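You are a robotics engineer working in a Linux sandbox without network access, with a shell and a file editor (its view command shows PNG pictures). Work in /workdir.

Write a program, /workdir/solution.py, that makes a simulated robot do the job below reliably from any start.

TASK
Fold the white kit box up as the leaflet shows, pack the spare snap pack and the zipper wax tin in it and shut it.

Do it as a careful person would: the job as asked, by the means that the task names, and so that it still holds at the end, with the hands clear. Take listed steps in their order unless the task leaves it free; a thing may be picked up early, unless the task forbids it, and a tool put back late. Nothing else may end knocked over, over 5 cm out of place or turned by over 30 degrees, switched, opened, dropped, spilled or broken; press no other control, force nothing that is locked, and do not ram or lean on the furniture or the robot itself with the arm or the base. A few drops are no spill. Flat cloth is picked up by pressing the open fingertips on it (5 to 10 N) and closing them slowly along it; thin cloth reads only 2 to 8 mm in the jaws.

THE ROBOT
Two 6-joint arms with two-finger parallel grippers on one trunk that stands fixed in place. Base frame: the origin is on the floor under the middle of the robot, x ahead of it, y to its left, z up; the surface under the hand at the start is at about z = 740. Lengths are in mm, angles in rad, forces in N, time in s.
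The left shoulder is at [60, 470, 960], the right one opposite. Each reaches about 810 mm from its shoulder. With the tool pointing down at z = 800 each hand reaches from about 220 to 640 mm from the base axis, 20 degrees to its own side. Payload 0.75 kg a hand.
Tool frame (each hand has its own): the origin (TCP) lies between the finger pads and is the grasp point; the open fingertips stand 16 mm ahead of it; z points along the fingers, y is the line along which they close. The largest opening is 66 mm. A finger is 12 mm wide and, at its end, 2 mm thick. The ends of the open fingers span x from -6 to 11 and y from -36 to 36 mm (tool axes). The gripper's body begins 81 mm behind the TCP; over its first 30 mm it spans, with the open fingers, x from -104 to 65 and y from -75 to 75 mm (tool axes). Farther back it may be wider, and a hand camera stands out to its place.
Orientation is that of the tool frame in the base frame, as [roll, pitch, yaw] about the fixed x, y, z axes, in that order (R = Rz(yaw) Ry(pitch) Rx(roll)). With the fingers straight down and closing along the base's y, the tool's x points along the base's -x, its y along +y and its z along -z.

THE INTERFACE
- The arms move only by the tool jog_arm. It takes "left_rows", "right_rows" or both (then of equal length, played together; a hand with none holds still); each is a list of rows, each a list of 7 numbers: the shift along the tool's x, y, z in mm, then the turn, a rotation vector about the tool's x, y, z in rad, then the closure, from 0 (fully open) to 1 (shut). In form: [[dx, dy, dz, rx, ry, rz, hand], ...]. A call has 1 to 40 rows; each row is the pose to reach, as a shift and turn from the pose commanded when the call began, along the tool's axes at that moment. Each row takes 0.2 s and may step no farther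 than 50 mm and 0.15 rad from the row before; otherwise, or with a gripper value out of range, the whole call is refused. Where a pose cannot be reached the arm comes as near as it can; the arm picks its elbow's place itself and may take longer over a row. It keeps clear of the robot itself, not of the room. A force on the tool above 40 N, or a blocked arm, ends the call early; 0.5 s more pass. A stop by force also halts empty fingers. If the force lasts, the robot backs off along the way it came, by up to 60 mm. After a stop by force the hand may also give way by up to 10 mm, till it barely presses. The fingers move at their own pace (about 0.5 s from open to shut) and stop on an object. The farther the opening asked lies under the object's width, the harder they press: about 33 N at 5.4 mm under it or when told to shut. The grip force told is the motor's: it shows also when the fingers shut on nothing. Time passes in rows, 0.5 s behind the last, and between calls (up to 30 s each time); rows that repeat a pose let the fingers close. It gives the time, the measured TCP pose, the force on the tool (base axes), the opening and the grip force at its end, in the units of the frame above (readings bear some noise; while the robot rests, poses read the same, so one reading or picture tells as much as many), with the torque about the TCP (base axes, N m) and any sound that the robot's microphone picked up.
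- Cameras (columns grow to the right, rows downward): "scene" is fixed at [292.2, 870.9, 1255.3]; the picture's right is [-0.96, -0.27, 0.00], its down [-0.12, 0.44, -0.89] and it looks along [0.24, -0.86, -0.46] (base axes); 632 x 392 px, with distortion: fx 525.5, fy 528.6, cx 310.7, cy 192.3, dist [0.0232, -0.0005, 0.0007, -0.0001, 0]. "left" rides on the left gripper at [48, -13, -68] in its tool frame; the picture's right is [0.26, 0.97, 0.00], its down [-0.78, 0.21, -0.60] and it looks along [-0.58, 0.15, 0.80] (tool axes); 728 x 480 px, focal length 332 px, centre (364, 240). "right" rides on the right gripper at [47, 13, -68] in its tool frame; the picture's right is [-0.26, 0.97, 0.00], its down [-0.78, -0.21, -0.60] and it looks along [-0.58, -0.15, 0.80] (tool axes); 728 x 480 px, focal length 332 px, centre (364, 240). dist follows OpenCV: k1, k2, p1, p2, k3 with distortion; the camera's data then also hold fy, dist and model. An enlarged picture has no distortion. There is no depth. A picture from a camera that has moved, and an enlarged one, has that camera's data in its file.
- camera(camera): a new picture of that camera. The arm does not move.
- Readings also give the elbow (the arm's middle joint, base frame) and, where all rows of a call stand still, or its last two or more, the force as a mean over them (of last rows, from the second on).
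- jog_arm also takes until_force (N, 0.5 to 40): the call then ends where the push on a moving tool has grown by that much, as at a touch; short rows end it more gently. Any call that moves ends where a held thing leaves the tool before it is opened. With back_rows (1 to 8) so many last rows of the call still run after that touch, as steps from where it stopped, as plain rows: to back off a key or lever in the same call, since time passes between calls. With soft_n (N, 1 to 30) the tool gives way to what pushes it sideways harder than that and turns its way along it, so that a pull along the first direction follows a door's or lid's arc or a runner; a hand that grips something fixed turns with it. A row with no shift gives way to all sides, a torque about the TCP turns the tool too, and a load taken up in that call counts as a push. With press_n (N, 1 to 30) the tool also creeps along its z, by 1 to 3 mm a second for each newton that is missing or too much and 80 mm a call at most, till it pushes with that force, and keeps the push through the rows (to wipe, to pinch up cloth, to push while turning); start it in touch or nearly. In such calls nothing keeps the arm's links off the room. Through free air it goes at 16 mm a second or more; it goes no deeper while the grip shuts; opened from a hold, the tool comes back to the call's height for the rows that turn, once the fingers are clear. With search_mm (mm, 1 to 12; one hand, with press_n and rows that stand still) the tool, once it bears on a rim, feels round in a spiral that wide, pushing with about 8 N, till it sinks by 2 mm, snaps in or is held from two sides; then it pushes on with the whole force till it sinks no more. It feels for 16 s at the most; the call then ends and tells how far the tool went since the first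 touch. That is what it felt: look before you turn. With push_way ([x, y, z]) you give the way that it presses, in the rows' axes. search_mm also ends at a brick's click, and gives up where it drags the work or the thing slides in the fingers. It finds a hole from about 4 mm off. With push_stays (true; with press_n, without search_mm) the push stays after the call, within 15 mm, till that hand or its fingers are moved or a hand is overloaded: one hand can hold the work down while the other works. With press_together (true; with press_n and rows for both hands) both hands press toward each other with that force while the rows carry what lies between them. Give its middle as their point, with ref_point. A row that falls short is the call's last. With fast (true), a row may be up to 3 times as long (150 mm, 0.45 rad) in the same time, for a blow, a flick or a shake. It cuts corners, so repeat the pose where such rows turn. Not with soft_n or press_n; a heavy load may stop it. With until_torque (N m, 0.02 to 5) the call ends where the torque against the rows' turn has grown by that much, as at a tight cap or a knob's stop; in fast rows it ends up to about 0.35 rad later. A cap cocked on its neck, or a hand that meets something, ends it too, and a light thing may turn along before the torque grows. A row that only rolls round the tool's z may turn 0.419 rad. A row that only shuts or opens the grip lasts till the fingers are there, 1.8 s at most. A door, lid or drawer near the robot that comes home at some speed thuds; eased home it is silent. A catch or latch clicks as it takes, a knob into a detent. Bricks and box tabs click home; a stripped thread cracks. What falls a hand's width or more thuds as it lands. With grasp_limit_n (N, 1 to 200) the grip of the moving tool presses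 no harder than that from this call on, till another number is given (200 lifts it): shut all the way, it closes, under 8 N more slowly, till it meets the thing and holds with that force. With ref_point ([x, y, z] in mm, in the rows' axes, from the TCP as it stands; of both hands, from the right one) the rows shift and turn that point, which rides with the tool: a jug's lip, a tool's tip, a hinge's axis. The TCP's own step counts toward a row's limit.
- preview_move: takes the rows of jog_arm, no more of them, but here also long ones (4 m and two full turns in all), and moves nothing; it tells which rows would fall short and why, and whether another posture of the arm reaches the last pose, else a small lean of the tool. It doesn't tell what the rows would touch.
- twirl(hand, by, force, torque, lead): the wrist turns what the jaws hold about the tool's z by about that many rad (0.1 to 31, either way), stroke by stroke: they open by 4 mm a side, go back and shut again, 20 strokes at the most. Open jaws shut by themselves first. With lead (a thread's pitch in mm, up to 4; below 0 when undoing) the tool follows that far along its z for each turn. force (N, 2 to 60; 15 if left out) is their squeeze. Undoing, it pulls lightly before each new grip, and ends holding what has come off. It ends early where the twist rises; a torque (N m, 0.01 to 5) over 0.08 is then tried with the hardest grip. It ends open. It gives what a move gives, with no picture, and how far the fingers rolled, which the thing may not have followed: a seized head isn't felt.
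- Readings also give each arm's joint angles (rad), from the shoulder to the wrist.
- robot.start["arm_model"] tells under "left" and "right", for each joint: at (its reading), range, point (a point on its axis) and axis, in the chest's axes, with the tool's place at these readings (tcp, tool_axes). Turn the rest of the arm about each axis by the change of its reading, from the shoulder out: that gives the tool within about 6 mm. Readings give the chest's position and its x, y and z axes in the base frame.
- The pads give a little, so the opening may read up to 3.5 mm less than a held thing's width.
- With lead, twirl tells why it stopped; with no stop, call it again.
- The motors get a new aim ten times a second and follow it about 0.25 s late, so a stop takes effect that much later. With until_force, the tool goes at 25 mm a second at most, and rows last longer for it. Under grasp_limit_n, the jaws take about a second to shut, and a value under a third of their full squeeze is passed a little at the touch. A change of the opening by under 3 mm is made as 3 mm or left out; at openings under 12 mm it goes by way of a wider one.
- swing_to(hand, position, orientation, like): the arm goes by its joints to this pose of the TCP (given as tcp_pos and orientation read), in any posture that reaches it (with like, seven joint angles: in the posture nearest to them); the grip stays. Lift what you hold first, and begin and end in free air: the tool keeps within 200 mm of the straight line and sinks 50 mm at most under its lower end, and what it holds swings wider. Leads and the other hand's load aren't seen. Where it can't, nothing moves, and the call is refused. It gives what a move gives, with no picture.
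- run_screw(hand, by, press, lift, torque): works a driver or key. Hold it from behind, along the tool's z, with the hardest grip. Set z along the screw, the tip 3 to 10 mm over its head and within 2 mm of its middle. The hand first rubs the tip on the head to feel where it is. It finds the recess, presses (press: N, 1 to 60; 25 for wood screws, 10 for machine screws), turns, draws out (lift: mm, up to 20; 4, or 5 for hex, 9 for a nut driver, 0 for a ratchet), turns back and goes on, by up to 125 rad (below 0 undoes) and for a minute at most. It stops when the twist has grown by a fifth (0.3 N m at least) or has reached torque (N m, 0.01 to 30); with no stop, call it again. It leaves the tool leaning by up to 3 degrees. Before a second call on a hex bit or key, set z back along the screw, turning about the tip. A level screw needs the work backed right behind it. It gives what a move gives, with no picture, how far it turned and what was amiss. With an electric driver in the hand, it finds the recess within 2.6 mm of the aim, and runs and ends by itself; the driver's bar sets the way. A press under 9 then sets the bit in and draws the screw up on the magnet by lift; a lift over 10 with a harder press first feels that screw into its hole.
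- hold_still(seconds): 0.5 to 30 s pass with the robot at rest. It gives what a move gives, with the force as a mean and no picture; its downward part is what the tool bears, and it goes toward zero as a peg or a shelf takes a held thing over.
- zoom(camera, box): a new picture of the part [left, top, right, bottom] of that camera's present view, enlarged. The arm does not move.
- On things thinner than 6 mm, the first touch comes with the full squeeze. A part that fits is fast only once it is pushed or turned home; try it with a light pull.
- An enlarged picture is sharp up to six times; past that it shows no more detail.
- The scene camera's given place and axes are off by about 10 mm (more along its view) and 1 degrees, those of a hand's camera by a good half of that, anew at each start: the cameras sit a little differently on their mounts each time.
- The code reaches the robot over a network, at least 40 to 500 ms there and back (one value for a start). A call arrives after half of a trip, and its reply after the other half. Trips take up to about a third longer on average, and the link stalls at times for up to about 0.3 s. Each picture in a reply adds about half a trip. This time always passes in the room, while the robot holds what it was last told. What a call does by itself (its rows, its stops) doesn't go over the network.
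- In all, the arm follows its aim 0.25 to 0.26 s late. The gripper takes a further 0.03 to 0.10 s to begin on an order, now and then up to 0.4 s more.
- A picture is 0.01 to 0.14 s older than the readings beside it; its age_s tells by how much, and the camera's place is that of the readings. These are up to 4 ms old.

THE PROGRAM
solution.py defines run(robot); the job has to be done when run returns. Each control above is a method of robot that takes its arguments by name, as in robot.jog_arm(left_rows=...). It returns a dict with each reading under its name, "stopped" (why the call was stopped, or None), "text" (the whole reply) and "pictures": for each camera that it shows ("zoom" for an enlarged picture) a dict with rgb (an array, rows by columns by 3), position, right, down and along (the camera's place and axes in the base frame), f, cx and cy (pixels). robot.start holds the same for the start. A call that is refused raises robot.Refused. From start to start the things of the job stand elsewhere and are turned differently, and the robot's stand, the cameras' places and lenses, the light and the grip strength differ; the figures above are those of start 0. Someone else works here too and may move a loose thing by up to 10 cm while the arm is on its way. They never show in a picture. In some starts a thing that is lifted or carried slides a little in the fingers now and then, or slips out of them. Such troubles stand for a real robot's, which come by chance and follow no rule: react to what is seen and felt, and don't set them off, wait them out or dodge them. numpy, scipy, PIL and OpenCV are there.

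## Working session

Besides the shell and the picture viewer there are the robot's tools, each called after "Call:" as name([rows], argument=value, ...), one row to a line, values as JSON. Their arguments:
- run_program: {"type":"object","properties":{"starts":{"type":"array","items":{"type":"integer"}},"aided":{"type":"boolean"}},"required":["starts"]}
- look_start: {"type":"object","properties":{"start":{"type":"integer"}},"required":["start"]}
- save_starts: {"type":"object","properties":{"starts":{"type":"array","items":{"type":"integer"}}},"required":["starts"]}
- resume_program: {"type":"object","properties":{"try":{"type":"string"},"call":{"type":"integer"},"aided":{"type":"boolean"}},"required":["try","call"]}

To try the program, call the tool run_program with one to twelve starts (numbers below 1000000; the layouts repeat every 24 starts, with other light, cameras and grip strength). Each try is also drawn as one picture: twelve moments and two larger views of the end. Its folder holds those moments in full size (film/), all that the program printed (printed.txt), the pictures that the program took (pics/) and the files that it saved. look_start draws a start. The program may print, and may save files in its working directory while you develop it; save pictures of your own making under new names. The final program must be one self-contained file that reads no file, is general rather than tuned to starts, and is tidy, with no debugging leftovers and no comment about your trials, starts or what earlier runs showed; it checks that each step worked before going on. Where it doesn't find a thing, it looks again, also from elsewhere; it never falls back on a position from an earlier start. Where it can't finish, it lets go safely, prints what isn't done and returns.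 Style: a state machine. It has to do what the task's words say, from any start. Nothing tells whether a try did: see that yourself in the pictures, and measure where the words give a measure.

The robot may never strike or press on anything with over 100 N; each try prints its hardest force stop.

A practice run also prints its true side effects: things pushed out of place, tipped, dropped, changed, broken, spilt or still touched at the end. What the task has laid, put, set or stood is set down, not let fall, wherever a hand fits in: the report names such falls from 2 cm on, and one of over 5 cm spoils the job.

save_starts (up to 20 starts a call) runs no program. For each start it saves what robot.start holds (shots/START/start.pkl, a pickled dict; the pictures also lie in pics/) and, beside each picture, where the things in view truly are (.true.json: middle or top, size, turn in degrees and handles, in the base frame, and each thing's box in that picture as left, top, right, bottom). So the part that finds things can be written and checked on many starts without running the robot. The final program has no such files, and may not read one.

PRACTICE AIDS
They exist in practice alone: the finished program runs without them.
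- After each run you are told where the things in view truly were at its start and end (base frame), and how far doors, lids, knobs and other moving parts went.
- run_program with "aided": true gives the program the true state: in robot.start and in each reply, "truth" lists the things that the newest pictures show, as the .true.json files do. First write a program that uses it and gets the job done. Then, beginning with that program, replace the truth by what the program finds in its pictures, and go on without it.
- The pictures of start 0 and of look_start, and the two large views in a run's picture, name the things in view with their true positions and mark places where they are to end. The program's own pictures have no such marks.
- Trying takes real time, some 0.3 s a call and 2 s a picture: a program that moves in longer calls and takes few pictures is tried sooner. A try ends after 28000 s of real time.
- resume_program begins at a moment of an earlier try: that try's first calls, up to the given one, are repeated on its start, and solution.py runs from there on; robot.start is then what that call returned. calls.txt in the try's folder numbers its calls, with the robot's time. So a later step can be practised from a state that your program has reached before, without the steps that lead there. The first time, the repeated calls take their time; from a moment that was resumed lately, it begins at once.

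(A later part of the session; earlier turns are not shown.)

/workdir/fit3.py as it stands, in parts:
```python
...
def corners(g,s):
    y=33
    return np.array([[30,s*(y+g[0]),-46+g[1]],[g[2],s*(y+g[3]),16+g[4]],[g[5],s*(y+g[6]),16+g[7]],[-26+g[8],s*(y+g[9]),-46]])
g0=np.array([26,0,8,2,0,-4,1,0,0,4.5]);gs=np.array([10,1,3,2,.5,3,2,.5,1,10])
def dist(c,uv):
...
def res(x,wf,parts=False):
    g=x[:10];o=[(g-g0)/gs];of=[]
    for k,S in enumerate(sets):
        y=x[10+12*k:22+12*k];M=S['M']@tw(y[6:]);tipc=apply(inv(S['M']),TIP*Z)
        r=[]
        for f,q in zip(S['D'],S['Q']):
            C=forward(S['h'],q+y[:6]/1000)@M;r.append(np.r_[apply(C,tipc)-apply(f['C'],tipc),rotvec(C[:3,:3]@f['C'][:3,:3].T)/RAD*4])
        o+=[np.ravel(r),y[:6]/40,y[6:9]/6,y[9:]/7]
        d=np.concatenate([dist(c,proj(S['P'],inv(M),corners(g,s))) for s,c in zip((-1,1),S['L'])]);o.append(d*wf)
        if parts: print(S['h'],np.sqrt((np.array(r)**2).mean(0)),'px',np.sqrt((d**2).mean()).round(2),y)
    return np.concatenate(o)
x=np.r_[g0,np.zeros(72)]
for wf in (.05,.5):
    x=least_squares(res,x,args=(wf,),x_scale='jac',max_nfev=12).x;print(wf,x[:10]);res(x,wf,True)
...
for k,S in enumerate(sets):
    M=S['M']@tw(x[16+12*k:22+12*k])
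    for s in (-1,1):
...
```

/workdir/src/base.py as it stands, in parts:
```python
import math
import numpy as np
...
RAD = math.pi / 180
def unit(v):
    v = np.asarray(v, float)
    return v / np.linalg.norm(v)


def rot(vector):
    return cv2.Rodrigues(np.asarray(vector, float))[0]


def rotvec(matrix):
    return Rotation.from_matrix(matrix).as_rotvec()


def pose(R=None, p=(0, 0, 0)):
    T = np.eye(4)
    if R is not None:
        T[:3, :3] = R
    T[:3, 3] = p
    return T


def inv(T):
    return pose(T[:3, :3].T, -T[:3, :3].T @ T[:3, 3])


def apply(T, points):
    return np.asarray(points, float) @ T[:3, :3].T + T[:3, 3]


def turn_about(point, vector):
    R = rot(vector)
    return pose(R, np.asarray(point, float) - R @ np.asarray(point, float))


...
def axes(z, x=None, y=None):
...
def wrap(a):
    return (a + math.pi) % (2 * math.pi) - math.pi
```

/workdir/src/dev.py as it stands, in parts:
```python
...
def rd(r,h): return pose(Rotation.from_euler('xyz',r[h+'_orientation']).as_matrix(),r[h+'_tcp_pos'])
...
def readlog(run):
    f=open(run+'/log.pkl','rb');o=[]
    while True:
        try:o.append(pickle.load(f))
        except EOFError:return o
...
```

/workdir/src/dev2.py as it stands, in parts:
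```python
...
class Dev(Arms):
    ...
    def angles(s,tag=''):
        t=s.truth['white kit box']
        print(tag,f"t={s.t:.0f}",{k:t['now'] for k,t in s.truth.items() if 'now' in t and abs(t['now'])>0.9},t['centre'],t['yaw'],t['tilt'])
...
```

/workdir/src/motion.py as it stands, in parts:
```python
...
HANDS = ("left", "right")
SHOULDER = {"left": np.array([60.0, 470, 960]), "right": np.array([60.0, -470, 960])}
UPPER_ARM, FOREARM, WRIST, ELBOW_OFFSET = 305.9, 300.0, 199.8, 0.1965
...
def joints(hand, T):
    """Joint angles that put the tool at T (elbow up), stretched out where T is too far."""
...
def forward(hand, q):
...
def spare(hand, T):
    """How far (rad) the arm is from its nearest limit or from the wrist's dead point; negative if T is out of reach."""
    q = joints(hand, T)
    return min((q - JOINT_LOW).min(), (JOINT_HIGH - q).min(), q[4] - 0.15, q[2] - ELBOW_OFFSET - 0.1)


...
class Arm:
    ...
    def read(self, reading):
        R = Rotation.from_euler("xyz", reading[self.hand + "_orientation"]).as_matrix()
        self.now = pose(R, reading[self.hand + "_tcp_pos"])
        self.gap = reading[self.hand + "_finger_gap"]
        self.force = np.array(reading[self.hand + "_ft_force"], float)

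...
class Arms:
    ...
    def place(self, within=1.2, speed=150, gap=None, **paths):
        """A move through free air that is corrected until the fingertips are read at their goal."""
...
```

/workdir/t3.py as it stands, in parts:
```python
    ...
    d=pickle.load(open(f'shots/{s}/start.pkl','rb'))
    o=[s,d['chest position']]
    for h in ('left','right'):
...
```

View /workdir/pics/m.png

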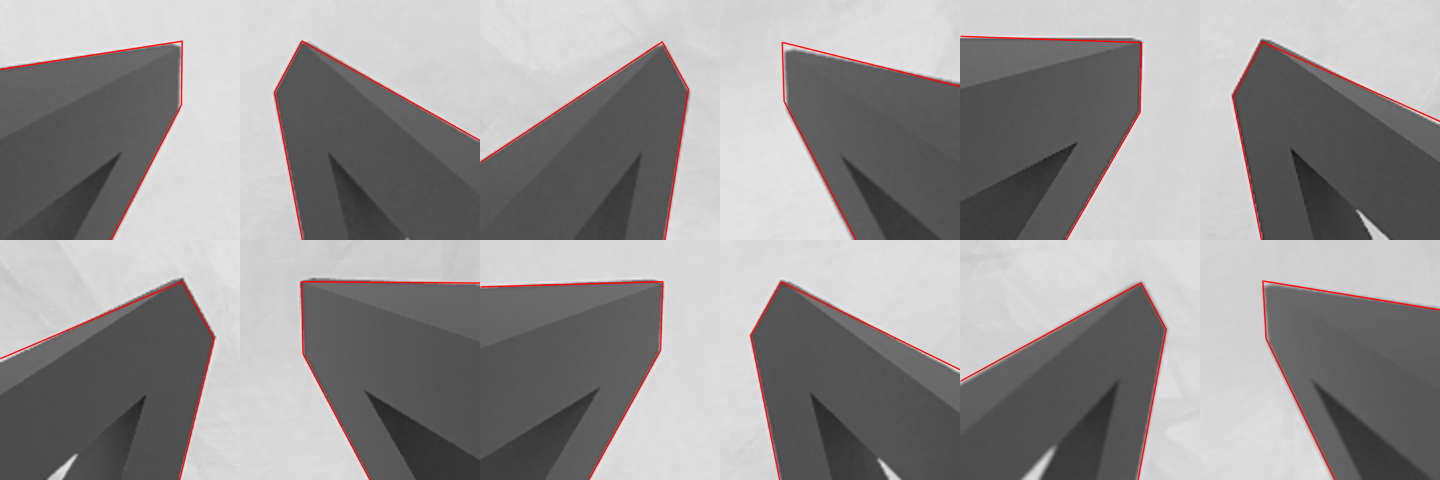

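```bash
cd /workdir && python - <<'E'
s=open('fit3.py').read()
s=s.replace("[30,s*(y+g[0]),-46+g[1]],[g[2]","[30,s*(y+g[0]),-46+g[1]],[g[2],s*(y+g[3]+g[10]),16+g[4]+g[11]],[g[2]")
s=s.replace("g0=np.array([26,0,8,2,0,-4,1,0,0,4.5]);gs=np.array([10,1,3,2,.5,3,2,.5,1,10])","g0=np.array([26,0,8,0,0,-2,0,0,0,4.5,1.5,0]);gs=np.array([10,5,3,1,.1,3,1,.1,3,10,1,.5])")
s=s.replace("x[:10]","x[:12]").replace("x[10+12*k:22+12*k]","x[12+12*k:24+12*k]").replace("x[16+12*k:22+12*k]","x[18+12*k:24+12*k]").replace("(.05,.5)","(.1,.3)")
open('fit3.py','w').write(s)
E
time python fit3.py
```

```text
0.1 [ 19.77 -15.69   8.07  -0.04   0.01  -1.34  -0.16   0.     0.82   6.71   1.96  -0.02]
left [0.51 0.82 0.8  0.53 0.81 0.55] px 0.74 [ 12.57  -6.72   6.01 -52.26 -13.91  -0.22   1.44  -0.46  -3.58  -7.71   1.07   3.79]
right [0.72 1.14 0.86 0.71 0.97 0.64] px 1.4 [  7.61  -8.98  10.74  -7.43 -16.97  41.21  -2.9   -4.6   -7.14  -4.77   4.86   6.31]
left [0.62 0.82 0.91 0.8  0.86 0.83] px 1.41 [ 10.93   2.03  -1.47 -26.87   6.11 -47.2    0.61   6.23   0.58  -1.97   8.28  -2.05]
right [0.87 1.57 1.37 0.94 1.17 0.85] px 1.39 [ 24.33 -10.43  16.78 -40.22 -37.84  19.6    3.52   3.1    5.8   -3.11  -0.57  -2.47]
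left [1.   0.73 0.59 0.87 0.97 0.79] px 1.36 [ -8.07  11.95 -19.8   27.05  21.65 -27.94  -0.5    3.42   0.26  -6.59   8.72  -3.44]
right [1.04 1.08 1.25 0.67 1.03 0.84] px 1.05 [  4.1   18.31 -27.63 -30.46  42.16 -33.97   1.46   2.76 -13.95  -2.66  -8.3   -3.51]
0.3 [ 21.6  -18.89   8.21  -0.07   0.04  -1.17  -0.23  -0.     2.07   6.11   2.09  -0.08]
left [0.51 0.84 0.81 0.54 0.8  0.54] px 0.46 [ 12.62  -7.04   6.18 -52.41 -13.68  -1.18   1.45  -0.44  -3.39  -7.74   0.52   4.78]
right [0.73 1.18 0.87 0.73 0.97 0.65] px 0.81 [  7.67  -7.92  10.75  -7.51 -17.97  41.04  -2.81  -4.21  -7.63  -4.68   4.81   6.54]
left [0.68 0.83 0.92 0.8  0.86 0.83] px 0.77 [ 10.69   1.71  -1.47 -26.69   6.45 -45.57   0.72   6.1    0.72  -2.15   9.34  -3.78]
right [0.86 1.6  1.33 1.   1.16 0.87] px 0.86 [ 24.47  -9.65  16.65 -40.13 -38.25  21.05   3.32   3.27   5.42  -3.46   0.08  -3.85]
left [1.   0.73 0.58 0.89 0.98 0.8 ] px 0.75 [ -8.29  11.4  -19.77  27.63  22.05 -24.83  -0.6    3.25   0.5   -6.55  10.49  -6.84]
right [1.04 1.1  1.24 0.67 1.05 0.85] px 0.6 [  4.18  17.98 -27.71 -30.56  42.44 -35.72   1.47   2.58 -13.83  -2.53  -9.31  -1.81]
[[ 30.    54.6  -64.89]
 [  8.21  35.02  15.96]
 [  8.21  32.93  16.04]
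 [ -1.17  32.77  16.  ]
 [-23.93  39.11 -46.  ]]
real	0m25.763s
user	0m27.210s
sys	0m0.227s
```

```bash
cd /workdir && cat > src/card.py <<'E'
from base import *
# ---8<---
# ---------------------------------------------------------------- the box

TABLE = 740.0
HALF_CARD = 1.4
SLOTS = [[(a, -62.3), (a, -57.6), (b, -57.6), (b, -62.3)] for a, b in ((29.5, 65.7), (-65.7, -29.5))]


def mirrored(half):
    """Closes an outline given for u >= 0, from the front to the back."""
    return list(half) + [(-u, v) for u, v in reversed(half)]


def blank_panels():
    """The flat blank as name: (parent, point on the crease, axis of the fold, outline).

    u runs across the blank, v from the front wall toward the lid, both from the middle of the floor.
    """
    panels = {
        "floor": (None, None, None, mirrored([(86.5, -66.65), (86.5, 66.65)])),
        "front": ("floor", (0, -66.65), (-1, 0), mirrored([(87.8, -121.65), (87.8, -66.65)])),
        "top": ("front", (0, -121.65), (-1, 0), mirrored([(83.6, -128.35), (83.6, -121.65)])),
        "inner": ("top", (0, -128.35), (-1, 0), mirrored([(80.3, -180.3), (83.6, -128.35)])),
        "back": ("floor", (0, 66.65), (1, 0), mirrored([(85.1, 66.65), (85.1, 121.65)])),
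        "lid": ("back", (0, 121.65), (1, 0), mirrored([(82.6, 121.65), (82.6, 244.9)])),
        "flap": ("lid", (0, 244.9), (1, 0), mirrored([(77, 244.9), (65.7, 290.7)])),
    }
    ear = [(89.4, 63.2), (139.7, 63.2), (139.7, 102), (129.8, 122), (89.4, 122)]
    wing = [(82 + 47.3 * k / 5, 126.5 + 52.5 * (k / 5) ** 2) for k in range(6)] + [(129.2, 219.2), (82, 237.4)]
    for s in (-1, 1):
        def side(points, w=1):
            return [(s * u, w * v) for u, v in points][::s * w]
        panels["side", s] = ("floor", (s * 86.5, 0), (0, -s),
                             side([(86.5, -63.2), (141.5, -63.2), (141.5, 63.2), (86.5, 63.2)]))
        for w in (-1, 1):
            panels["ear", s, w] = (("side", s), (s * 114, w * 63.2), (w, 0), side(ear, w))
        panels["wing", s] = ("lid", (s * 82, 0), (0, -s), side(wing))
        panels["tab", s] = ("inner", None, None, side([(31.8, -183.1), (63.2, -183.1), (65, -180.3), (30, -180.3)]))
    return panels


PANELS = blank_panels()
CREASES = [name for name, panel in PANELS.items() if panel[1]]


def lift(points, w=0.0):
    points = np.asarray(points, float)
    return np.concatenate([points, np.full(points.shape[:-1] + (1,), w)], -1)


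def sides_of(outline):
    """The corners of a convex outline, the length and direction of its sides and their outward normals."""
    corners = np.array(outline, float)
    along = np.roll(corners, -1, 0) - corners
    length = np.linalg.norm(along, axis=1)
    along /= length[:, None]
    return corners, length, along, np.column_stack([along[:, 1], -along[:, 0]])


SIDES = {name: sides_of(panel[3]) for name, panel in PANELS.items()}


def within(name, points, margin=0.0):
    corners, _, _, normal = SIDES[name]
    return (points[..., :2] @ normal.T - (corners * normal).sum(1)).max(-1) < margin


def carried_by(crease):
    return [crease] + [n for name, panel in PANELS.items() if panel[0] == crease for n in carried_by(name)]


class Box:
    """Where the box lies (its floor's middle, on the table) and how far each crease is folded, in degrees."""

    def __init__(self, T, angles=None):
        self.T = T
        self.angles = dict.fromkeys(CREASES, 0.0) | (angles or {})

    @staticmethod
    def at(x, y, yaw, angles=None):
        return Box(pose(rot(Z * yaw * RAD), [x, y, TABLE]), angles)

    @property
    def yaw(self):
        return math.atan2(self.T[1, 0], self.T[0, 0]) / RAD

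    def bent(self, angles):
        return Box(self.T, self.angles | angles)

    def level(self):
        return Box.at(*self.T[:2, 3], self.yaw, self.angles)

    def point(self, u, v, height=0.0):
        return apply(self.T, [u, v, height])

    def frames(self):
        """For each panel, the transform from the flat blank's coordinates to the room."""
        frames = {None: self.T @ pose(p=Z * HALF_CARD)}
        for name, (parent, point, axis, _) in PANELS.items():
            frames[name] = frames[parent]
            if point and self.angles[name]:
                frames[name] = frames[parent] @ turn_about(lift(point), lift(axis) * self.angles[name] * RAD)
        del frames[None]
        return frames

    def corners(self):
        return np.vstack([apply(T, lift(SIDES[name][0])) for name, T in self.frames().items()])


def first_hit(frames, eye, points):
    """For rays from the eye through the points, the index of the first panel that each meets, or -1."""
    nearest, index = np.full(len(points), np.inf), np.full(len(points), -1)
    for k, (name, T) in enumerate(frames.items()):
        origin, way = apply(inv(T), eye), (points - eye) @ T[:3, :3]
        far = (math.copysign(HALF_CARD, origin[2]) - origin[2]) / np.where(way[:, 2] == 0, 1e-9, way[:, 2])
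        hit = (far > 0) & (far < nearest) & within(name, origin + far[:, None] * way, 0.1)
        nearest[hit], index[hit] = far[hit], k
    return index
E
cat > src/sight.py <<'E'
from motion import *
from card import *
from scipy.ndimage import map_coordinates
from scipy.optimize import least_squares
# ---8<---
# ---------------------------------------------------------------- pictures

MOUNT = {hand: pose(axes([-0.5766, e * 0.1527, 0.8026], x=[e * 0.256, 0.9666, 0]), [47.6, -e * 12.65, -67])
         for hand, e in zip(HANDS, (1, -1))}
FINGER_OUTLINE = np.array([[16.2, 9.2, -14], [8.15, 2, 16], [8.15, 0, 16], [-1.25, -0.2, 16], [-12.4, 3, -14]])


class View:
    """A picture without distortion. told is its camera's pose as the robot gave it, eye the best one known."""

    def __init__(self, picture, camera, tool=None):
        self.camera, self.tool = camera, tool
        self.focus = np.array([picture["f"], picture.get("fy", picture["f"])], float)
        self.centre = np.array([picture["cx"], picture["cy"]], float)
        self.rgb = np.asarray(picture["rgb"])
        if picture.get("dist") is not None:
            lens = np.array([[self.focus[0], 0, self.centre[0]], [0, self.focus[1], self.centre[1]], [0, 0, 1]])
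            self.rgb = cv2.undistort(self.rgb, lens, np.array(picture["dist"], float))
        R = Rotation.from_matrix(np.column_stack([picture["right"], picture["down"], picture["along"]])).as_matrix()
        self.eye = self.told = pose(R, picture["position"])
        self.size = np.array(self.rgb.shape[1::-1])
        self.smooth = cv2.GaussianBlur(self.rgb.astype("f4"), (0, 0), 0.8)
        self.white = np.percentile(self.smooth[..., 2], 92)
        dark = (self.smooth.max(-1) < 0.33 * self.white).astype("u1")
        self.hidden = cv2.dilate(cv2.morphologyEx(dark, cv2.MORPH_OPEN, np.ones((9, 9))), np.ones((9, 9)))

    def project(self, points):
        q = apply(inv(self.eye), points)
        return np.where(q[..., 2:] > 20, self.centre + self.focus * q[..., :2] / np.maximum(q[..., 2:], 20), -1e4)

    def holds(self, pixels, margin=3):
        return ((pixels > margin) & (pixels < self.size - 1 - margin)).all(-1)

    def colours(self, points):
        """The colours seen at a grid of points, and which of them lie in the picture."""
        pixels = self.project(points).astype("f4")
        return cv2.remap(self.smooth, pixels[..., 0], pixels[..., 1], cv2.INTER_LINEAR), self.holds(pixels)


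def grid(xs, ys, z):
    return lift(np.stack(np.meshgrid(xs, ys, indexing="ij"), -1), z)


def skew(v):
    return np.array([[0, -v[2], v[1]], [v[2], 0, -v[0]], [-v[1], v[0], 0]])


def spread(arm, mm, rad):
    """Covariance of a shift and turn about the origin, for a doubt of mm and rad about the point at arm."""
    carry = np.block([[np.eye(3), skew(arm)], [np.zeros((3, 3)), np.eye(3)]])
    return carry @ np.diag(np.r_[np.ones(3) * mm, np.ones(3) * rad] ** 2) @ carry.T


def nudged(T, step):
    return pose(rot(step[3:6]) @ T[:3, :3], T[:3, 3] + step[:3])


def offset(A, B):
    """The shift and turn that take pose B to pose A."""
    return np.r_[A[:3, 3] - B[:3, 3], rotvec(A[:3, :3] @ B[:3, :3].T)]


def find_edges(view, shade, points, along, outward, reach):
    """Looks across model edges, up to reach pixels, for the steepest fall of shade toward their outside.

    Gives where one was found, how many pixels off it is, and the pixels that a shift of each point is worth.
    """
    pixels = view.project(points)
    tangent = view.project(points + 0.1 * along) - pixels
    normal = np.column_stack([tangent[:, 1], -tangent[:, 0]]) / (np.linalg.norm(tangent, axis=1)[:, None] + 1e-9)
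    normal *= np.sign((normal * (view.project(points + 0.1 * outward) - pixels)).sum(1))[:, None]
    steps = np.arange(-reach - 2, reach + 2.1, 0.5)
    lines = (pixels[:, None] + normal[:, None] * steps[:, None]).transpose(2, 0, 1)[::-1]
    profile = map_coordinates(shade, lines, order=1, cval=np.nan)
    fall, steps = np.nan_to_num(profile[:, :-4] - profile[:, 4:]), steps[2:-2]
    rows = np.arange(len(points))
    best = np.argmax(fall * np.exp(-0.5 * (steps / (0.8 * reach)) ** 2), 1).clip(1, len(steps) - 2)
    for _ in range(2):
        best = (best - 1 + np.argmax([fall[rows, best + k] for k in (-1, 0, 1)], 0)).clip(1, len(steps) - 2)
    before, peak, after = (fall[rows, best + k] for k in (-1, 0, 1))
    off = steps[best] + 0.5 * (0.5 * (before - after) / np.minimum(before - 2 * peak + after, -1e-6)).clip(-1, 1)
    q = apply(inv(view.eye), points)
    depth = np.maximum(q[:, 2:], 20)
    worth = np.column_stack([normal, -(normal * q[:, :2]).sum(1) / depth[:, 0]]) * view.focus[0] / depth
    seen = view.holds(pixels) & np.isfinite(profile[:, len(steps) // 2 + 2])
    return seen, seen & (peak > 0.11) & (before > 0) & (after > 0), off, worth @ view.eye[:3, :3].T


def robust_step(J, off, reach, prior, gone):
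    """The step that best explains the offsets, given the prior information and the way gone so far."""
    step, noise = np.zeros(len(gone)), max(reach, 3) / 2
    for _ in range(8):
        weight = 1 / (1 + ((off - J @ step) / (0.4 * noise)) ** 2) ** 2 / noise ** 2
        information = J.T @ (J * weight[:, None])
        step = np.linalg.solve(information + prior, J.T @ (weight * off) - prior @ gone)
    return step, information


def edge_samples():
    """Points along all edges of the panels, as rows of panel index, u, v, direction and outward normal."""
    rows = []
    outlines = [(k, SIDES[name]) for k, name in enumerate(PANELS)]
    for k, (corners, lengths, along, normal) in outlines + [(0, sides_of(slot)) for slot in SLOTS]:
        for corner, length, t, n in zip(corners, lengths, along, normal):
            rows += [[k, *(corner + t * d), *t, *n] for d in np.arange(2, length - 1.9, 3.5)]
    return np.array(rows)


SAMPLES = edge_samples()
IN_SLOT = (SAMPLES[:, 0] == 0) & (np.abs(SAMPLES[:, 1:3]) < [66, 63]).all(1)


def outline_of(box, eye):
    """Those edge points of the box behind which the eye sees something other than card."""
    frames = box.frames()
    owner = SAMPLES[:, 0].astype(int)
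    T = np.array(list(frames.values()))[owner]
    facing = np.sign(((eye - T[:, :3, 3]) * T[:, :3, 2]).sum(1))

    def turned(vectors):
        return np.einsum("nij,nj->ni", T[:, :3, :2], vectors)
    points = turned(SAMPLES[:, 1:3]) + T[:, :3, 3] + T[:, :3, 2] * (HALF_CARD * facing)[:, None]
    along, outward = turned(SAMPLES[:, 3:5]), turned(SAMPLES[:, 5:7])
    beyond = [first_hit(frames, eye, points + d * outward) for d in (0.6, 2)]
    keep = (first_hit(frames, eye, points - outward) == owner) & (IN_SLOT | (beyond[0] < 0) & (beyond[1] < 0))
    return frames, owner[keep], points[keep], along[keep], outward[keep]


class Fit:
    """Fits the box to the edges in a view. doubt is the covariance of its pose, loose that of creases in degrees."""

    def __init__(self, view, box, doubt, loose=None, mm=25):
        loose = loose or {}
        prior = np.diag(np.r_[np.zeros(6), [(d * RAD) ** -2 for d in loose.values()]])
        prior[:6, :6] = np.linalg.inv(doubt)
        shade = np.where(view.hidden, np.nan, view.smooth[..., 2] / view.white)
        moved = [[k for k, name in enumerate(PANELS) if name in carried_by(crease)] for crease in loose]
        gone = np.zeros(len(prior))
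        reach = mm * view.focus[0] / np.linalg.norm(box.T[:3, 3] - view.eye[:3, 3])
        for reach in [reach * 0.72 ** k for k in range(12) if reach * 0.72 ** k > 3] + [3, 3]:
            frames, owner, points, along, outward = outline_of(box, view.eye[:3, 3])
            seen, found, off, worth = find_edges(view, shade, points, along, outward, reach)
            columns = [worth, np.cross(points - box.T[:3, 3], worth)]
            for crease, panels in zip(loose, moved):
                T, (_, point, axis, _) = frames[crease], PANELS[crease]
                swing = np.cross(T[:3, :2] @ axis, points - apply(T, lift(point)))
                columns.append(((worth * swing).sum(1) * np.isin(owner, panels))[:, None])
            step, self.information = robust_step(np.hstack(columns)[found], off[found], reach, prior, gone)
            gone += step
            box = Box(nudged(box.T, step), box.angles | {c: box.angles[c] + d / RAD for c, d in zip(loose, step[6:])})
        self.view, self.box, self.eye = view, box, view.eye
        self.matched = found & (np.abs(off) < 1.5)
        self.owner, self.seen = owner, seen
        self.count, self.share = self.matched.sum(), self.matched.sum() / max(seen.sum(), 1)


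def fit_fingers(views, gap):
    """Where a hand's fingers show up in its camera: the tool's pose as seen, and the information on it."""
    view = copy.copy(views[0])
    view.eye = MOUNT[view.camera]
    shade = -np.percentile([v.smooth.mean(-1) / v.white for v in views], 80, axis=0)
    points, along, outward = [], [], []
    for s in (-1, 1):
        corners = (FINGER_OUTLINE + Y * gap / 2) * [1, s, 1]
        for a, b in zip(corners, corners[1:]):
            for d in np.arange(1, np.linalg.norm(b - a) - 0.9, 1.2):
                points.append(a + unit(b - a) * d)
                along.append(unit(b - a))
                outward.append(unit(points[-1] - (corners[0] + corners[-1] + 2 * corners[2] + corners[3]) / 5))
    points, along, outward = map(np.array, (points, along, outward))
    T, gone, prior = np.eye(4), np.zeros(6), np.linalg.inv(spread(view.eye[:3, 3], 7, 0.007))
    for reach in (70, 55, 40, 28, 18, 12, 8, 5, 3, 3):
        seen, found, off, worth = find_edges(view, shade, apply(T, points), along, outward, reach)
        J = np.hstack([worth, np.cross(apply(T, points) - T[:3, 3], worth)])
        step, information = robust_step(J[found], off[found], reach, prior, gone)
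        T, gone = nudged(T, step), gone + step
    return T, information, (found & (np.abs(off) < 2)).mean()


def search_blank(view):
    """Likely places of the flat blank in a view, best first, by matching its shape to the table seen from above."""
    cell = 5.0
    xs, ys, near = np.arange(-150, 1000, cell), np.arange(-700, 800, cell), np.arange(-62, 63) * cell
    colours, seen = view.colours(grid(xs, ys, TABLE))
    pale = np.log(colours[..., 2] + 10) * 2 - np.log(colours[..., 0] + 10)
    pale = np.where(seen, pale - np.median(pale[seen]), 0).astype("f4")
    found = []
    for yaw in range(-180, 180, 6):
        flat = grid(near, near, 0) @ rot(Z * yaw * RAD)
        card = np.any([within(name, flat, 2) for name in PANELS], 0).astype("u1")
        rim = cv2.dilate(card, np.ones((9, 9))) - card
        border = card - cv2.erode(card, np.ones((9, 9)))
        shape = 0.5 * card / card.sum() + 0.5 * border / border.sum() - rim / rim.sum()
        score = cv2.matchTemplate(pale, shape.astype("f4"), cv2.TM_CCORR)
        i, j = np.unravel_index(score.argmax(), score.shape)
        found.append((score.max(), xs[i + 62], ys[j + 62], yaw))
    return [Box.at(*place) for _, *place in sorted(found, reverse=True)]
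E
sed -i 's/^import math$/import copy\nimport math/' src/base.py
cat > t4.py <<'E'
import sys; sys.path.insert(0,'src')
from sight import *
import pickle,json,glob,time
from PIL import Image
np.set_printoptions(precision=1,suppress=True,linewidth=200)
out={}
for s in range(24):
    d=pickle.load(open(f'shots/{s}/start.pkl','rb'));tr=json.load(open(glob.glob(f'shots/{s}/pics/*scene*.true.json')[0]))['things']
    b=tr[0];B=Box.at(*b['centre'][:2],b['yaw'])
    v=View(d['pictures']['scene'],'scene');t=time.time();c=search_blank(v);t1=time.time()
    f=Fit(v,c[0],spread(v.eye[:3,3]-c[0].T[:3,3],10,.02)+np.diag([15,15,.1,.001,.001,.1])**2)
    o=[s,b['centre'][:2],b['yaw'],'|',c[0].T[:2,3]-B.T[:2,3],round(c[0].yaw-B.yaw),'|',offset(f.box.T,B.T)/[1,1,1,RAD,RAD,RAD],f.count,round(f.share,2)]
    out[s]=(B.T@inv(f.box.T)@v.eye,B.T,tr)
    for h in HANDS:
        w=View(d['pictures'][h],h);g=Fit(w,f.box.level(),spread(w.eye[:3,3]-c[0].T[:3,3],10,.04)+np.diag([15,15,.1,.001,.001,.03])**2,mm=50);o+=['|',g.count,round(g.share,2)]
    print(*o)
print(t1-t,time.time()-t1)
pickle.dump(out,open('scenes.pkl','wb'))
E
python t4.py
```

```text
0 [441.0, 39.0] -12.0 | [ -1. -14.] 0 | [ -3.1 -11.1  -0.1  -0.5   0.5  -0.1] 506 0.97 | 387 0.96 | 171 1.0
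1 [422.0, -42.0] -14.0 | [8. 2.] 2 | [ 5.2 -1.6 -4.3 -0.5 -0.1 -0.1] 514 0.99 | 344 0.99 | 111 1.0
2 [448.0, 65.0] 35.0 | [ 17. -10.] 1 | [12.4  2.4  4.3 -0.3 -1.   0. ] 520 1.0 | 317 0.95 | 80 1.0
3 [427.0, 3.0] -2.0 | [8. 2.] 2 | [ 8.9 -2.8 -9.3  0.4 -0.7  0.6] 519 1.0 | 408 0.96 | 17 0.36
4 [414.0, 114.0] 136.0 | [16.  1.] -4 | [15.8  4.1 -3.4  0.4  0.7 -1.1] 467 0.95 | 311 0.97 | 0 0.0
5 [453.0, -7.0] 18.0 | [-18.   7.] 0 | [-11.4  -5.1 -11.7  -0.2   0.8   0.3] 518 1.0 | 382 0.97 | 116 0.85
6 [477.0, -48.0] 25.0 | [  3. -27.] -1 | [-3.6 -3.8 18.1 -1.4  0.2  0. ] 514 0.99 | 412 0.96 | 81 1.0
7 [447.0, -22.0] 21.0 | [ 8. 22.] -3 | [14.5 16.4 -8.8  0.3 -0.8  0.2] 520 1.0 | 290 0.95 | 87 0.98
8 [432.0, -19.0] 21.0 | [ 8. 24.] 3 | [-2.5  0.8  6.9  0.4 -0.2  0.4] 516 0.99 | 298 0.95 | 66 1.0
9 [453.0, 70.0] 13.0 | [ 7. 45.] -1 | [ 19.3  20.1 -18.1   0.7  -1.   -0.6] 517 0.99 | 360 0.96 | 9 0.39
10 [435.0, 42.0] 2.0 | [  0. -22.] 4 | [  1.3 -19.9  -4.9  -0.5  -0.1   0.2] 511 0.98 | 426 0.98 | 115 0.93
11 [400.0, 32.0] -29.0 | [-15. -17.] -1 | [ -9.1  -3.8 -11.8  -0.1   0.8  -0.6] 518 1.0 | 358 0.99 | 19 0.1
12 [410.0, 29.0] 11.0 | [5. 1.] 1 | [-0.3  8.7  1.2 -0.2 -1.1  0.5] 518 1.0 | 323 0.95 | 22 0.28
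13 [435.0, -34.0] 34.0 | [-20.  19.] 2 | [-23.3  -0.1   2.9  -0.1   0.2   0.5] 495 0.95 | 283 0.9 | 122 0.98
14 [416.0, 293.0] 67.0 | [-21.  37.] -1 | [-7.1 -9.  19.9  0.7  0.9  0.7] 425 0.96 | 223 0.94 | 17 0.37
15 [457.0, 19.0] 12.0 | [-12.  26.] 0 | [-11.5  23.9  -5.2   0.6  -0.2  -0.4] 518 1.0 | 455 0.96 | 0 0.0
16 [424.0, 148.0] 150.0 | [-19. -28.] 0 | [-23.4 -16.8   4.3  -0.5   0.6  -1.4] 492 0.95 | 258 0.97 | 117 0.98
17 [457.0, 62.0] -16.0 | [ 8. 23.] -2 | [12.6 19.  -7.3  0.6 -0.4 -0.1] 511 0.98 | 340 0.95 | 1 0.01
18 [465.0, 27.0] 9.0 | [-15.  13.] -3 | [-9.1 12.7 -5.8 -0.2  0.5  0. ] 518 1.0 | 351 0.95 | 39 0.66
19 [416.0, -7.0] 6.0 | [-1. 52.] 0 | [  6.1   1.3 -39.6   1.6   0.4  -0.3] 519 1.0 | 284 0.94 | 17 0.22
20 [463.0, 6.0] 1.0 | [ 27. -26.] -1 | [23.  -8.7  8.9 -0.8 -0.1  0.6] 517 0.99 | 389 0.96 | 25 0.12
21 [441.0, 42.0] -13.0 | [19. -7.] 1 | [ 7.4 13.8  7.7  0.5 -0.9 -0.7] 509 0.98 | 402 0.99 | 109 0.96
22 [370.0, -21.0] -6.0 | [15. 16.] 0 | [11.1 25.8  1.   0.3 -0.4  0.2] 518 1.0 | 287 0.96 | 113 1.0
23 [456.0, 131.0] 9.0 | [14.  4.] 3 | [11.3  8.   0.7 -0.4  0.1 -0.1] 509 0.98 | 416 0.96 | 15 0.26
0.8796083927154541 0.2854745388031006
```

```bash
cd /workdir && cat > t5.py <<'E'
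import sys; sys.path.insert(0,'src')
from sight import *
import pickle
from PIL import Image
S=pickle.load(open('scenes.pkl','rb'));T=[]
for s in range(24):
    d=pickle.load(open(f'shots/{s}/start.pkl','rb'));v=View(d['pictures']['scene'],'scene');v.eye=S[s][0];v.smooth=v.rgb.astype('f4')
    r=3.6;xs=np.arange(800,100,-r);ys=np.arange(560,-440,-r);im,ok=v.colours(grid(xs,ys,TABLE));im=(im*ok[...,None]).astype('u1').copy()
    for x in range(200,800,100): im[int((800-x)/r),::3]=(0,255,255) if x in(300,600) else (0,140,140)
    for y in range(-400,500,200): im[::3,int((560-y)/r)]=(0,255,255) if y==0 else (0,140,140)
    cv2.putText(im,str(s),(3,14),0,.5,(0,255,0),2);T.append(im)
T.append(T[0]*0)
Image.fromarray(np.vstack([np.hstack(T[i:i+5]) for i in range(0,25,5)])).save('pics/m.png')
for s in range(24): print(s,[(t['name'][:6],t['centre'][:2],t['yaw']) for t in S[s][2] if 'box' not in t['name']])
E
python t5.py
```

```text
0 [('spare ', [490.0, -372.0], -129.0), ('zipper', [463.0, -247.0], -159.0)]
1 [('spare ', [433.0, -338.0], -40.0), ('zipper', [318.0, -263.0], 31.0)]
2 [('spare ', [404.0, -247.0], 80.0), ('zipper', [316.0, -220.0], -74.0)]
3 [('spare ', [462.0, -292.0], 83.0), ('zipper', [380.0, -239.0], -59.0)]
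4 [('spare ', [573.0, -359.0], -75.0), ('zipper', [341.0, -246.0], -121.0)]
5 [('spare ', [487.0, -234.0], 82.0), ('zipper', [332.0, -231.0], -173.0)]
6 [('spare ', [430.0, -284.0], 138.0), ('zipper', [322.0, -243.0], 75.0)]
7 [('spare ', [451.0, -282.0], -133.0), ('zipper', [341.0, -242.0], 56.0)]
8 [('spare ', [602.0, -225.0], -41.0), ('zipper', [359.0, -261.0], 1.0)]
9 [('spare ', [429.0, -223.0], -169.0), ('zipper', [336.0, -224.0], 113.0)]
10 [('spare ', [668.0, -241.0], -91.0), ('zipper', [519.0, -252.0], 139.0)]
11 [('spare ', [554.0, -212.0], -9.0), ('zipper', [381.0, -226.0], -29.0)]
12 [('spare ', [527.0, -258.0], -147.0), ('zipper', [430.0, -288.0], -105.0)]
13 [('spare ', [550.0, -249.0], 149.0), ('zipper', [443.0, -270.0], 52.0)]
14 [('spare ', [585.0, 110.0], -9.0), ('zipper', [437.0, 85.0], -76.0)]
15 [('spare ', [515.0, -270.0], -14.0), ('zipper', [335.0, -247.0], 66.0)]
16 [('spare ', [529.0, -242.0], 49.0), ('zipper', [436.0, -319.0], 28.0)]
17 [('spare ', [411.0, -301.0], 143.0), ('zipper', [359.0, -210.0], -154.0)]
18 [('spare ', [661.0, -192.0], 100.0), ('zipper', [526.0, -216.0], 169.0)]
19 [('spare ', [344.0, -257.0], -98.0), ('zipper', [450.0, -261.0], 97.0)]
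20 [('spare ', [494.0, -266.0], 61.0), ('zipper', [401.0, -258.0], 152.0)]
21 [('spare ', [396.0, -218.0], -30.0), ('zipper', [664.0, -131.0], -124.0)]
22 [('spare ', [547.0, -222.0], -143.0), ('zipper', [456.0, -292.0], 74.0)]
23 [('spare ', [547.0, -240.0], -179.0), ('zipper', [397.0, -219.0], 29.0)]
```

View /workdir/pics/m.png

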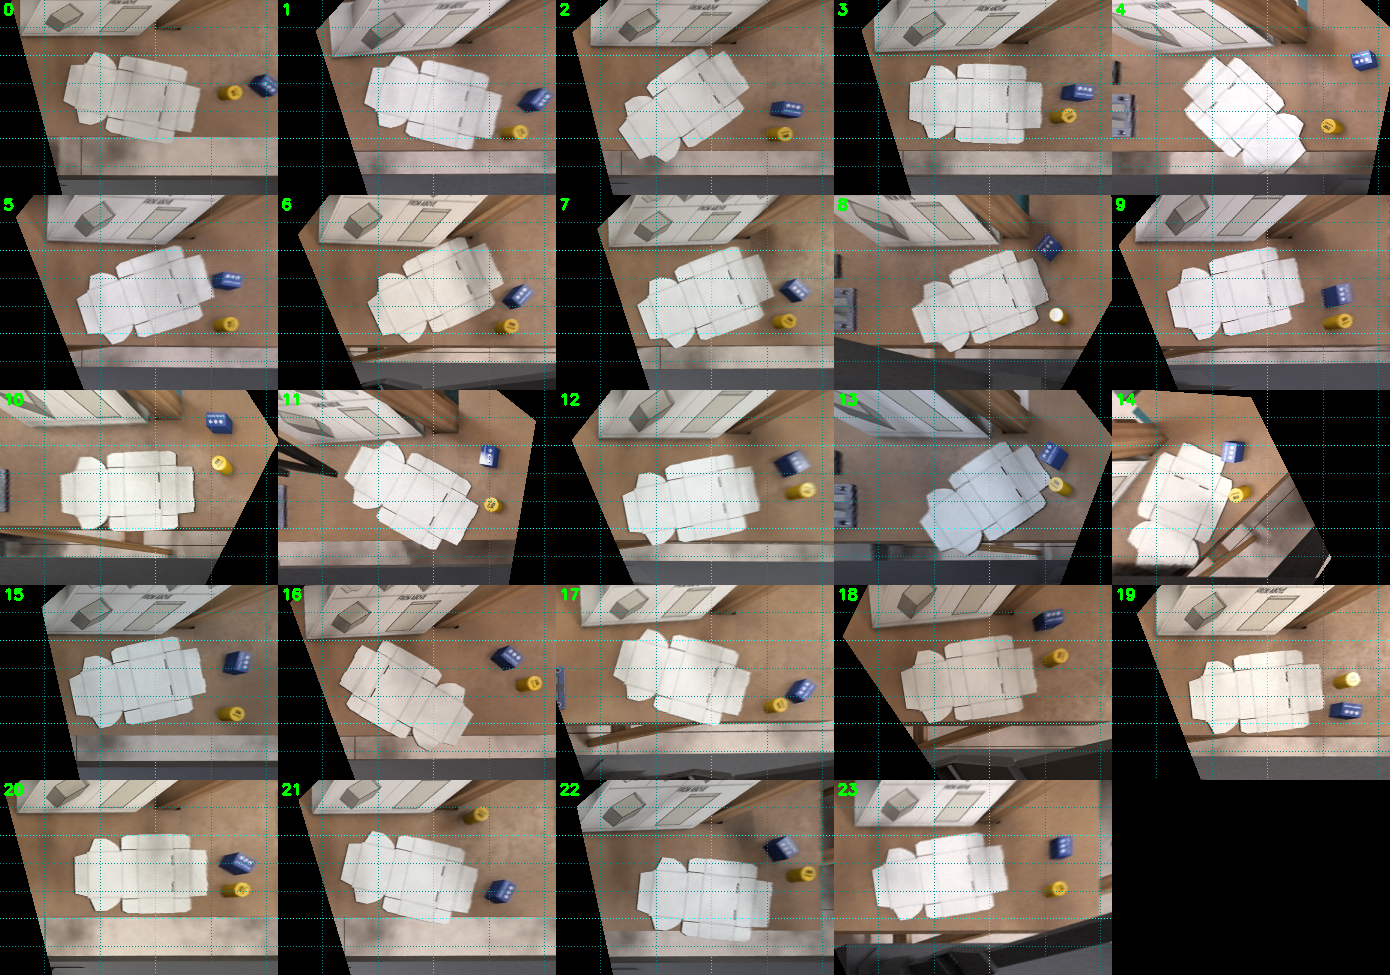

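```bash
cd /workdir && cat > src/calib.py <<'E'
from sight import *
# ---8<---
# ---------------------------------------------------------------- calibration

JOINT_DOUBT = np.array([0.018, 0.018, 0.022, 0.04, 0.04, 0.04])
MOUNT_DOUBT = np.array([6, 6, 6, 0.006, 0.006, 0.006])
SCENE_DOUBT = np.array([12, 12, 12, 0.018, 0.018, 0.018])
PLACE_DOUBT = np.array([300, 300, 60])


def whitener(information, extra):
    weak = np.diag([1e-4] * 3 + [1.0] * 3)
    return np.linalg.cholesky(np.linalg.inv(np.linalg.inv(information[:6, :6] + weak) + extra)).T


class Calibration:
    """Finds the joints' offsets and the cameras' true places from views of the flat blank and of the fingers."""

    def __init__(self, scene):
        self.scene = scene.told
        self.doubt = np.concatenate([JOINT_DOUBT, MOUNT_DOUBT] * 2 + [SCENE_DOUBT])
        self.errors = np.zeros(30)
        self.fits, self.fingers = [], {}

    def offsets(self, hand, errors=None):
        """The errors of a hand's joint readings and of its camera's mount."""
        errors = self.errors if errors is None else errors
        return errors[:24].reshape(2, 2, 6)[HANDS.index(hand)]

    def eye(self, view, errors=None):
        errors = self.errors if errors is None else errors
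        if view.camera == "scene":
            return nudged(self.scene, errors[24:30]) @ inv(self.scene) @ view.told
        joint, mount = self.offsets(view.camera, errors)
        return forward(view.camera, view.tool + joint) @ nudged(MOUNT[view.camera], mount)

    def solve(self, box):
        """Uses the fits, which all show the blank lying near the given place, and gives its true place."""
        weights = [whitener(fit.information, spread(fit.eye[:3, 3] - fit.box.T[:3, 3], 0.8, 0.003)
                            * (0.02 if fit.view.camera == "scene" else 1)) for fit in self.fits]
        fingers = [(hand, T, whitener(information, spread(np.zeros(3), 0.5, 0.02)))
                   for hand, (T, information) in self.fingers.items()]
        guess = np.r_[box.T[:2, 3], box.yaw]

        def misfit(x):
            errors, T = x[:30] * self.doubt, Box.at(*(guess + x[30:] * PLACE_DOUBT)).T
            parts = [x]
            for fit, W in zip(self.fits, weights):
                parts.append(W @ offset(fit.eye @ inv(self.eye(fit.view, errors)) @ T, fit.box.T))
            for hand, seen, W in fingers:
                parts.append(W @ offset(MOUNT[hand] @ inv(nudged(MOUNT[hand], self.offsets(hand, errors)[1])), seen))
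            return np.concatenate(parts)
        x = least_squares(misfit, np.r_[self.errors / self.doubt, np.zeros(3)], method="lm").x
        result = least_squares(misfit, x, loss="soft_l1", f_scale=2, max_nfev=6)
        self.errors = result.x[:30] * self.doubt
        self.misfits = np.linalg.norm(result.fun[33:].reshape(-1, 6), axis=1)
        return Box.at(*(guess + result.x[30:] * PLACE_DOUBT))
E
python - <<'E'
s=open('src/base.py').read()
s=s.replace('''    return Rotation.from_matrix(matrix).as_rotvec()''','''    axis = np.array([matrix[2, 1] - matrix[1, 2], matrix[0, 2] - matrix[2, 0], matrix[1, 0] - matrix[0, 1]]) / 2
    sine, cosine = np.linalg.norm(axis), (np.trace(matrix) - 1) / 2
    if cosine < -0.99:
        return Rotation.from_matrix(matrix).as_rotvec()
    return axis * (math.atan2(sine, cosine) / sine) if sine > 1e-12 else axis''')
open('src/base.py','w').write(s)
E
cat > t6.py <<'E'
import sys; sys.path.insert(0,'src')
from calib import *
import pickle,time
np.set_printoptions(precision=1,suppress=True,linewidth=200)
for st in (20,3,7):
    V=pickle.load(open(f'runs/027_start{st}/views.pkl','rb'));b=V['truth']['white kit box'];Bt=Box.at(*b['centre'][:2],b['yaw'])
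    sc=View(pickle.load(open(f'shots/{st}/start.pkl','rb'))['pictures']['scene'],'scene');c=search_blank(sc)[0]
    f0=Fit(sc,c,spread(sc.eye[:3,3]-c.T[:3,3],10,.02)+np.diag([15,15,.1,.001,.001,.1])**2)
    K=Calibration(sc);K.fits=[f0];B=K.solve(c)
    fits={h:[] for h in HANDS}
    for h,T,w,P,g in V['views']:
        v=View(P,h,joints(h,T));v.eye=K.eye(v);f=Fit(v,B,spread(v.eye[:3,3]-B.T[:3,3],10,.04)+np.diag([15,15,.1,.001,.001,.03])**2,mm=50)
        if f.share>.7 and f.count>100: fits[h].append(f)
    print(st,[len(fits[h]) for h in HANDS])
    for n in (3,4,5,6,8,20):
        K=Calibration(sc);K.fits=[f0];t=time.time()
        for h in HANDS:
            ch=[fits[h][0]]
            while len(ch)<min(n,len(fits[h])): ch.append(max(fits[h],key=lambda f:min(np.linalg.norm(f.view.tool-g.view.tool) for g in ch)))
            K.fits+=ch;T,I,sh=fit_fingers([f.view for f in ch],66);K.fingers[h]=T,I
            if sh<.9: print('fingers',sh)
        B2=K.solve(B);o=[]
        for h in HANDS:
            M=nudged(MOUNT[h],K.offsets(h)[1]);tip=apply(inv(M),TIP*Z)
            e=np.array([apply(K.eye(f.view),tip)-apply(B2.T@inv(f.box.T)@f.eye,tip) for f in fits[h]]);o+=[np.sqrt((e**2).mean(0)),np.abs(e).max().round(1),K.offsets(h)[1][:3]]
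        print('  ',n,*o,offset(B2.T,Bt.T)[[0,1,5]]/[1,1,RAD],K.misfits.max().round(1),round(time.time()-t,1))
E
python t6.py
```

```text
20 [26, 25]
   3 [0.7 0.6 0.7] 1.5 [ 2.7  0.8 -2.6] [1.3 1.  1. ] 2.4 [ 8.  -0.1 -4.3] [ 5.  -0.6  0.1] 2.3 0.3
   4 [0.7 0.6 0.7] 1.5 [ 2.7  0.8 -2.6] [1.  0.8 1. ] 2.2 [ 8.3 -0.3 -4.3] [ 4.7 -0.5  0.2] 2.6 0.4
   5 [0.6 0.6 0.7] 1.6 [ 2.6  0.8 -2.6] [0.9 0.9 1. ] 2.2 [ 8.3 -0.5 -4.1] [ 4.2 -1.   0. ] 2.5 0.4
   6 [0.6 0.6 0.7] 1.7 [ 2.6  0.9 -2.5] [0.9 0.9 1. ] 2.4 [ 8.2 -0.5 -4.2] [ 4.3 -0.9 -0. ] 2.5 0.5
   8 [0.6 0.6 0.7] 1.9 [ 2.7  0.9 -2.6] [0.9 0.9 0.9] 2.1 [ 8.2 -0.6 -4. ] [ 4.3 -0.5  0. ] 2.5 0.6
   20 [0.6 0.6 0.7] 1.9 [ 2.5  0.7 -2.5] [0.9 0.8 0.9] 2.1 [ 8.4 -0.7 -4. ] [ 4.7 -0.2  0. ] 2.8 1.4
3 [26, 24]
   3 [0.8 1.3 1.1] 3.2 [-5.1  2.7 -3.5] [0.8 1.2 1. ] 2.3 [-6.9  1.5  1.5] [3.6 1.1 0.3] 1.8 0.3
   4 [0.8 1.2 1.1] 3.6 [-5.1  2.5 -3.4] [0.8 1.1 1. ] 2.2 [-6.9  1.7  1.5] [3.6 1.9 0.3] 2.0 0.3
   5 [0.8 1.2 1.1] 3.6 [-5.1  2.4 -3.4] [1.  1.1 1. ] 2.5 [-6.9  1.5  1.6] [3.9 1.7 0.3] 2.5 0.4
   6 [0.8 1.2 1.1] 3.7 [-5.2  2.3 -3.4] [0.8 1.1 1. ] 2.5 [-7.1  1.6  1.6] [4.2 1.6 0.4] 2.8 0.4
   8 [0.8 1.2 1.1] 4.1 [-5.1  2.2 -3.4] [0.7 1.1 1.1] 2.8 [-7.2  1.7  1.7] [4.6 1.6 0.4] 3.2 0.6
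   20 [0.8 1.1 1.1] 3.8 [-5.2  2.3 -3.5] [0.6 1.  1. ] 2.6 [-7.   1.9  1.5] [4.3 2.  0.4] 3.4 1.5
7 [25, 26]
   3 [2.1 0.8 0.8] 4.0 [-2.8  0.7 -1.6] [1.3 1.2 1.3] 4.6 [  5.    3.2 -12.8] [-5.1 -1.8 -0.5] 2.6 0.3
   4 [0.9 0.7 0.6] 2.0 [-2.6  0.6 -1.6] [1.3 1.4 1.2] 4.5 [  5.    3.8 -12.7] [-6.4 -0.2 -0.5] 2.9 0.4
   5 [0.7 0.8 0.6] 2.2 [-2.7  0.6 -1.8] [1.5 1.1 1.1] 4.5 [  5.1   3.5 -12.7] [-5.9  0.6 -0.5] 3.2 0.4
   6 [0.7 0.8 0.6] 2.1 [-2.8  0.7 -1.9] [1.3 1.1 1.1] 4.2 [  5.3   3.4 -12.7] [-5.4  0.5 -0.5] 3.6 0.5
   8 [0.8 0.8 0.6] 2.3 [-2.9  0.7 -2. ] [1.2 1.2 1.1] 4.3 [  5.3   3.4 -12.6] [-5.7  0.5 -0.4] 3.7 0.6
   20 [0.7 0.8 0.6] 2.0 [-2.9  0.8 -1.8] [1.1 1.1 1.1] 3.5 [  5.2   2.9 -12.5] [-5.1  0.2 -0.5] 3.8 1.8
```

```bash
cd /workdir && ls runs/*/log.pkl | wc -l && cat > t7.py <<'E'
import sys,glob; sys.path.insert(0,'src')
from motion import *
from dev import readlog,rd
np.set_printoptions(precision=2,suppress=True,linewidth=200)
def chain(h,q):
    R=np.eye(3);p=SHOULDER[h].copy();ax=[];pt=[]
    for a,(k,d) in zip(q,[(Z,None),(Y,UPPER_ARM*rot(Y*ELBOW_OFFSET)@Z),(Y,FOREARM*Z),(Z,None),(Y,None),(Z,WRIST*Z)]):
        ax.append(R@k);pt.append(p.copy());R=R@rot(k*a)
        if d is not None:p=p+R@d
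    return np.array(ax),np.array(pt),pose(R,p)
D=[]
for f in sorted(glob.glob('runs/*/log.pkl')):
    ok=True;rows=[]
    for e in readlog(f[:-8]):
        r=e['r']
        if r['stopped'] or e['kw']: break
        for h in HANDS:
            if h+'_torque' not in r: continue
            q=joints(h,rd(r,h));c=joints(h,e['cmd'][h]);ax,pt,T=chain(h,q)
            tau=(np.cross(ax,(T[:3,3]-pt)/1000)@r[h+'_ft_force'])+ax@r[h+'_torque']
            if spare(h,e['cmd'][h])>.05: rows.append(np.r_[wrap(q-c),tau,np.linalg.norm((T[:3,3]-SHOULDER[h])[:2]),np.linalg.norm(r[h+'_ft_force'])])
    if len(rows)>30:
        R=np.array(rows);o=[]
        for j in range(6):
            A=np.c_[R[:,j],np.ones(len(R)),R[:,12]/500];x=np.linalg.lstsq(A,R[:,6+j],rcond=None)[0];o.append(f'{x[0]:.0f}({np.corrcoef(A@x,R[:,6+j])[0,1]:.2f})')
        print(f,len(R),o,R[:,13].max().round(),R[:,6:12].std(0))
E
python t7.py
```

```text
13
runs/018_start20/log.pkl 155 ['38(0.39)', '30(0.55)', '169(0.88)', '0(0.07)', '-55(0.62)', '-2(0.38)'] 10.0 [0.4  0.86 1.8  0.1  0.93 0.04]
runs/018_start3/log.pkl 155 ['48(0.43)', '33(0.56)', '192(0.93)', '1(0.09)', '-72(0.67)', '-1(0.27)'] 11.0 [0.39 0.9  1.91 0.11 0.98 0.03]
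```

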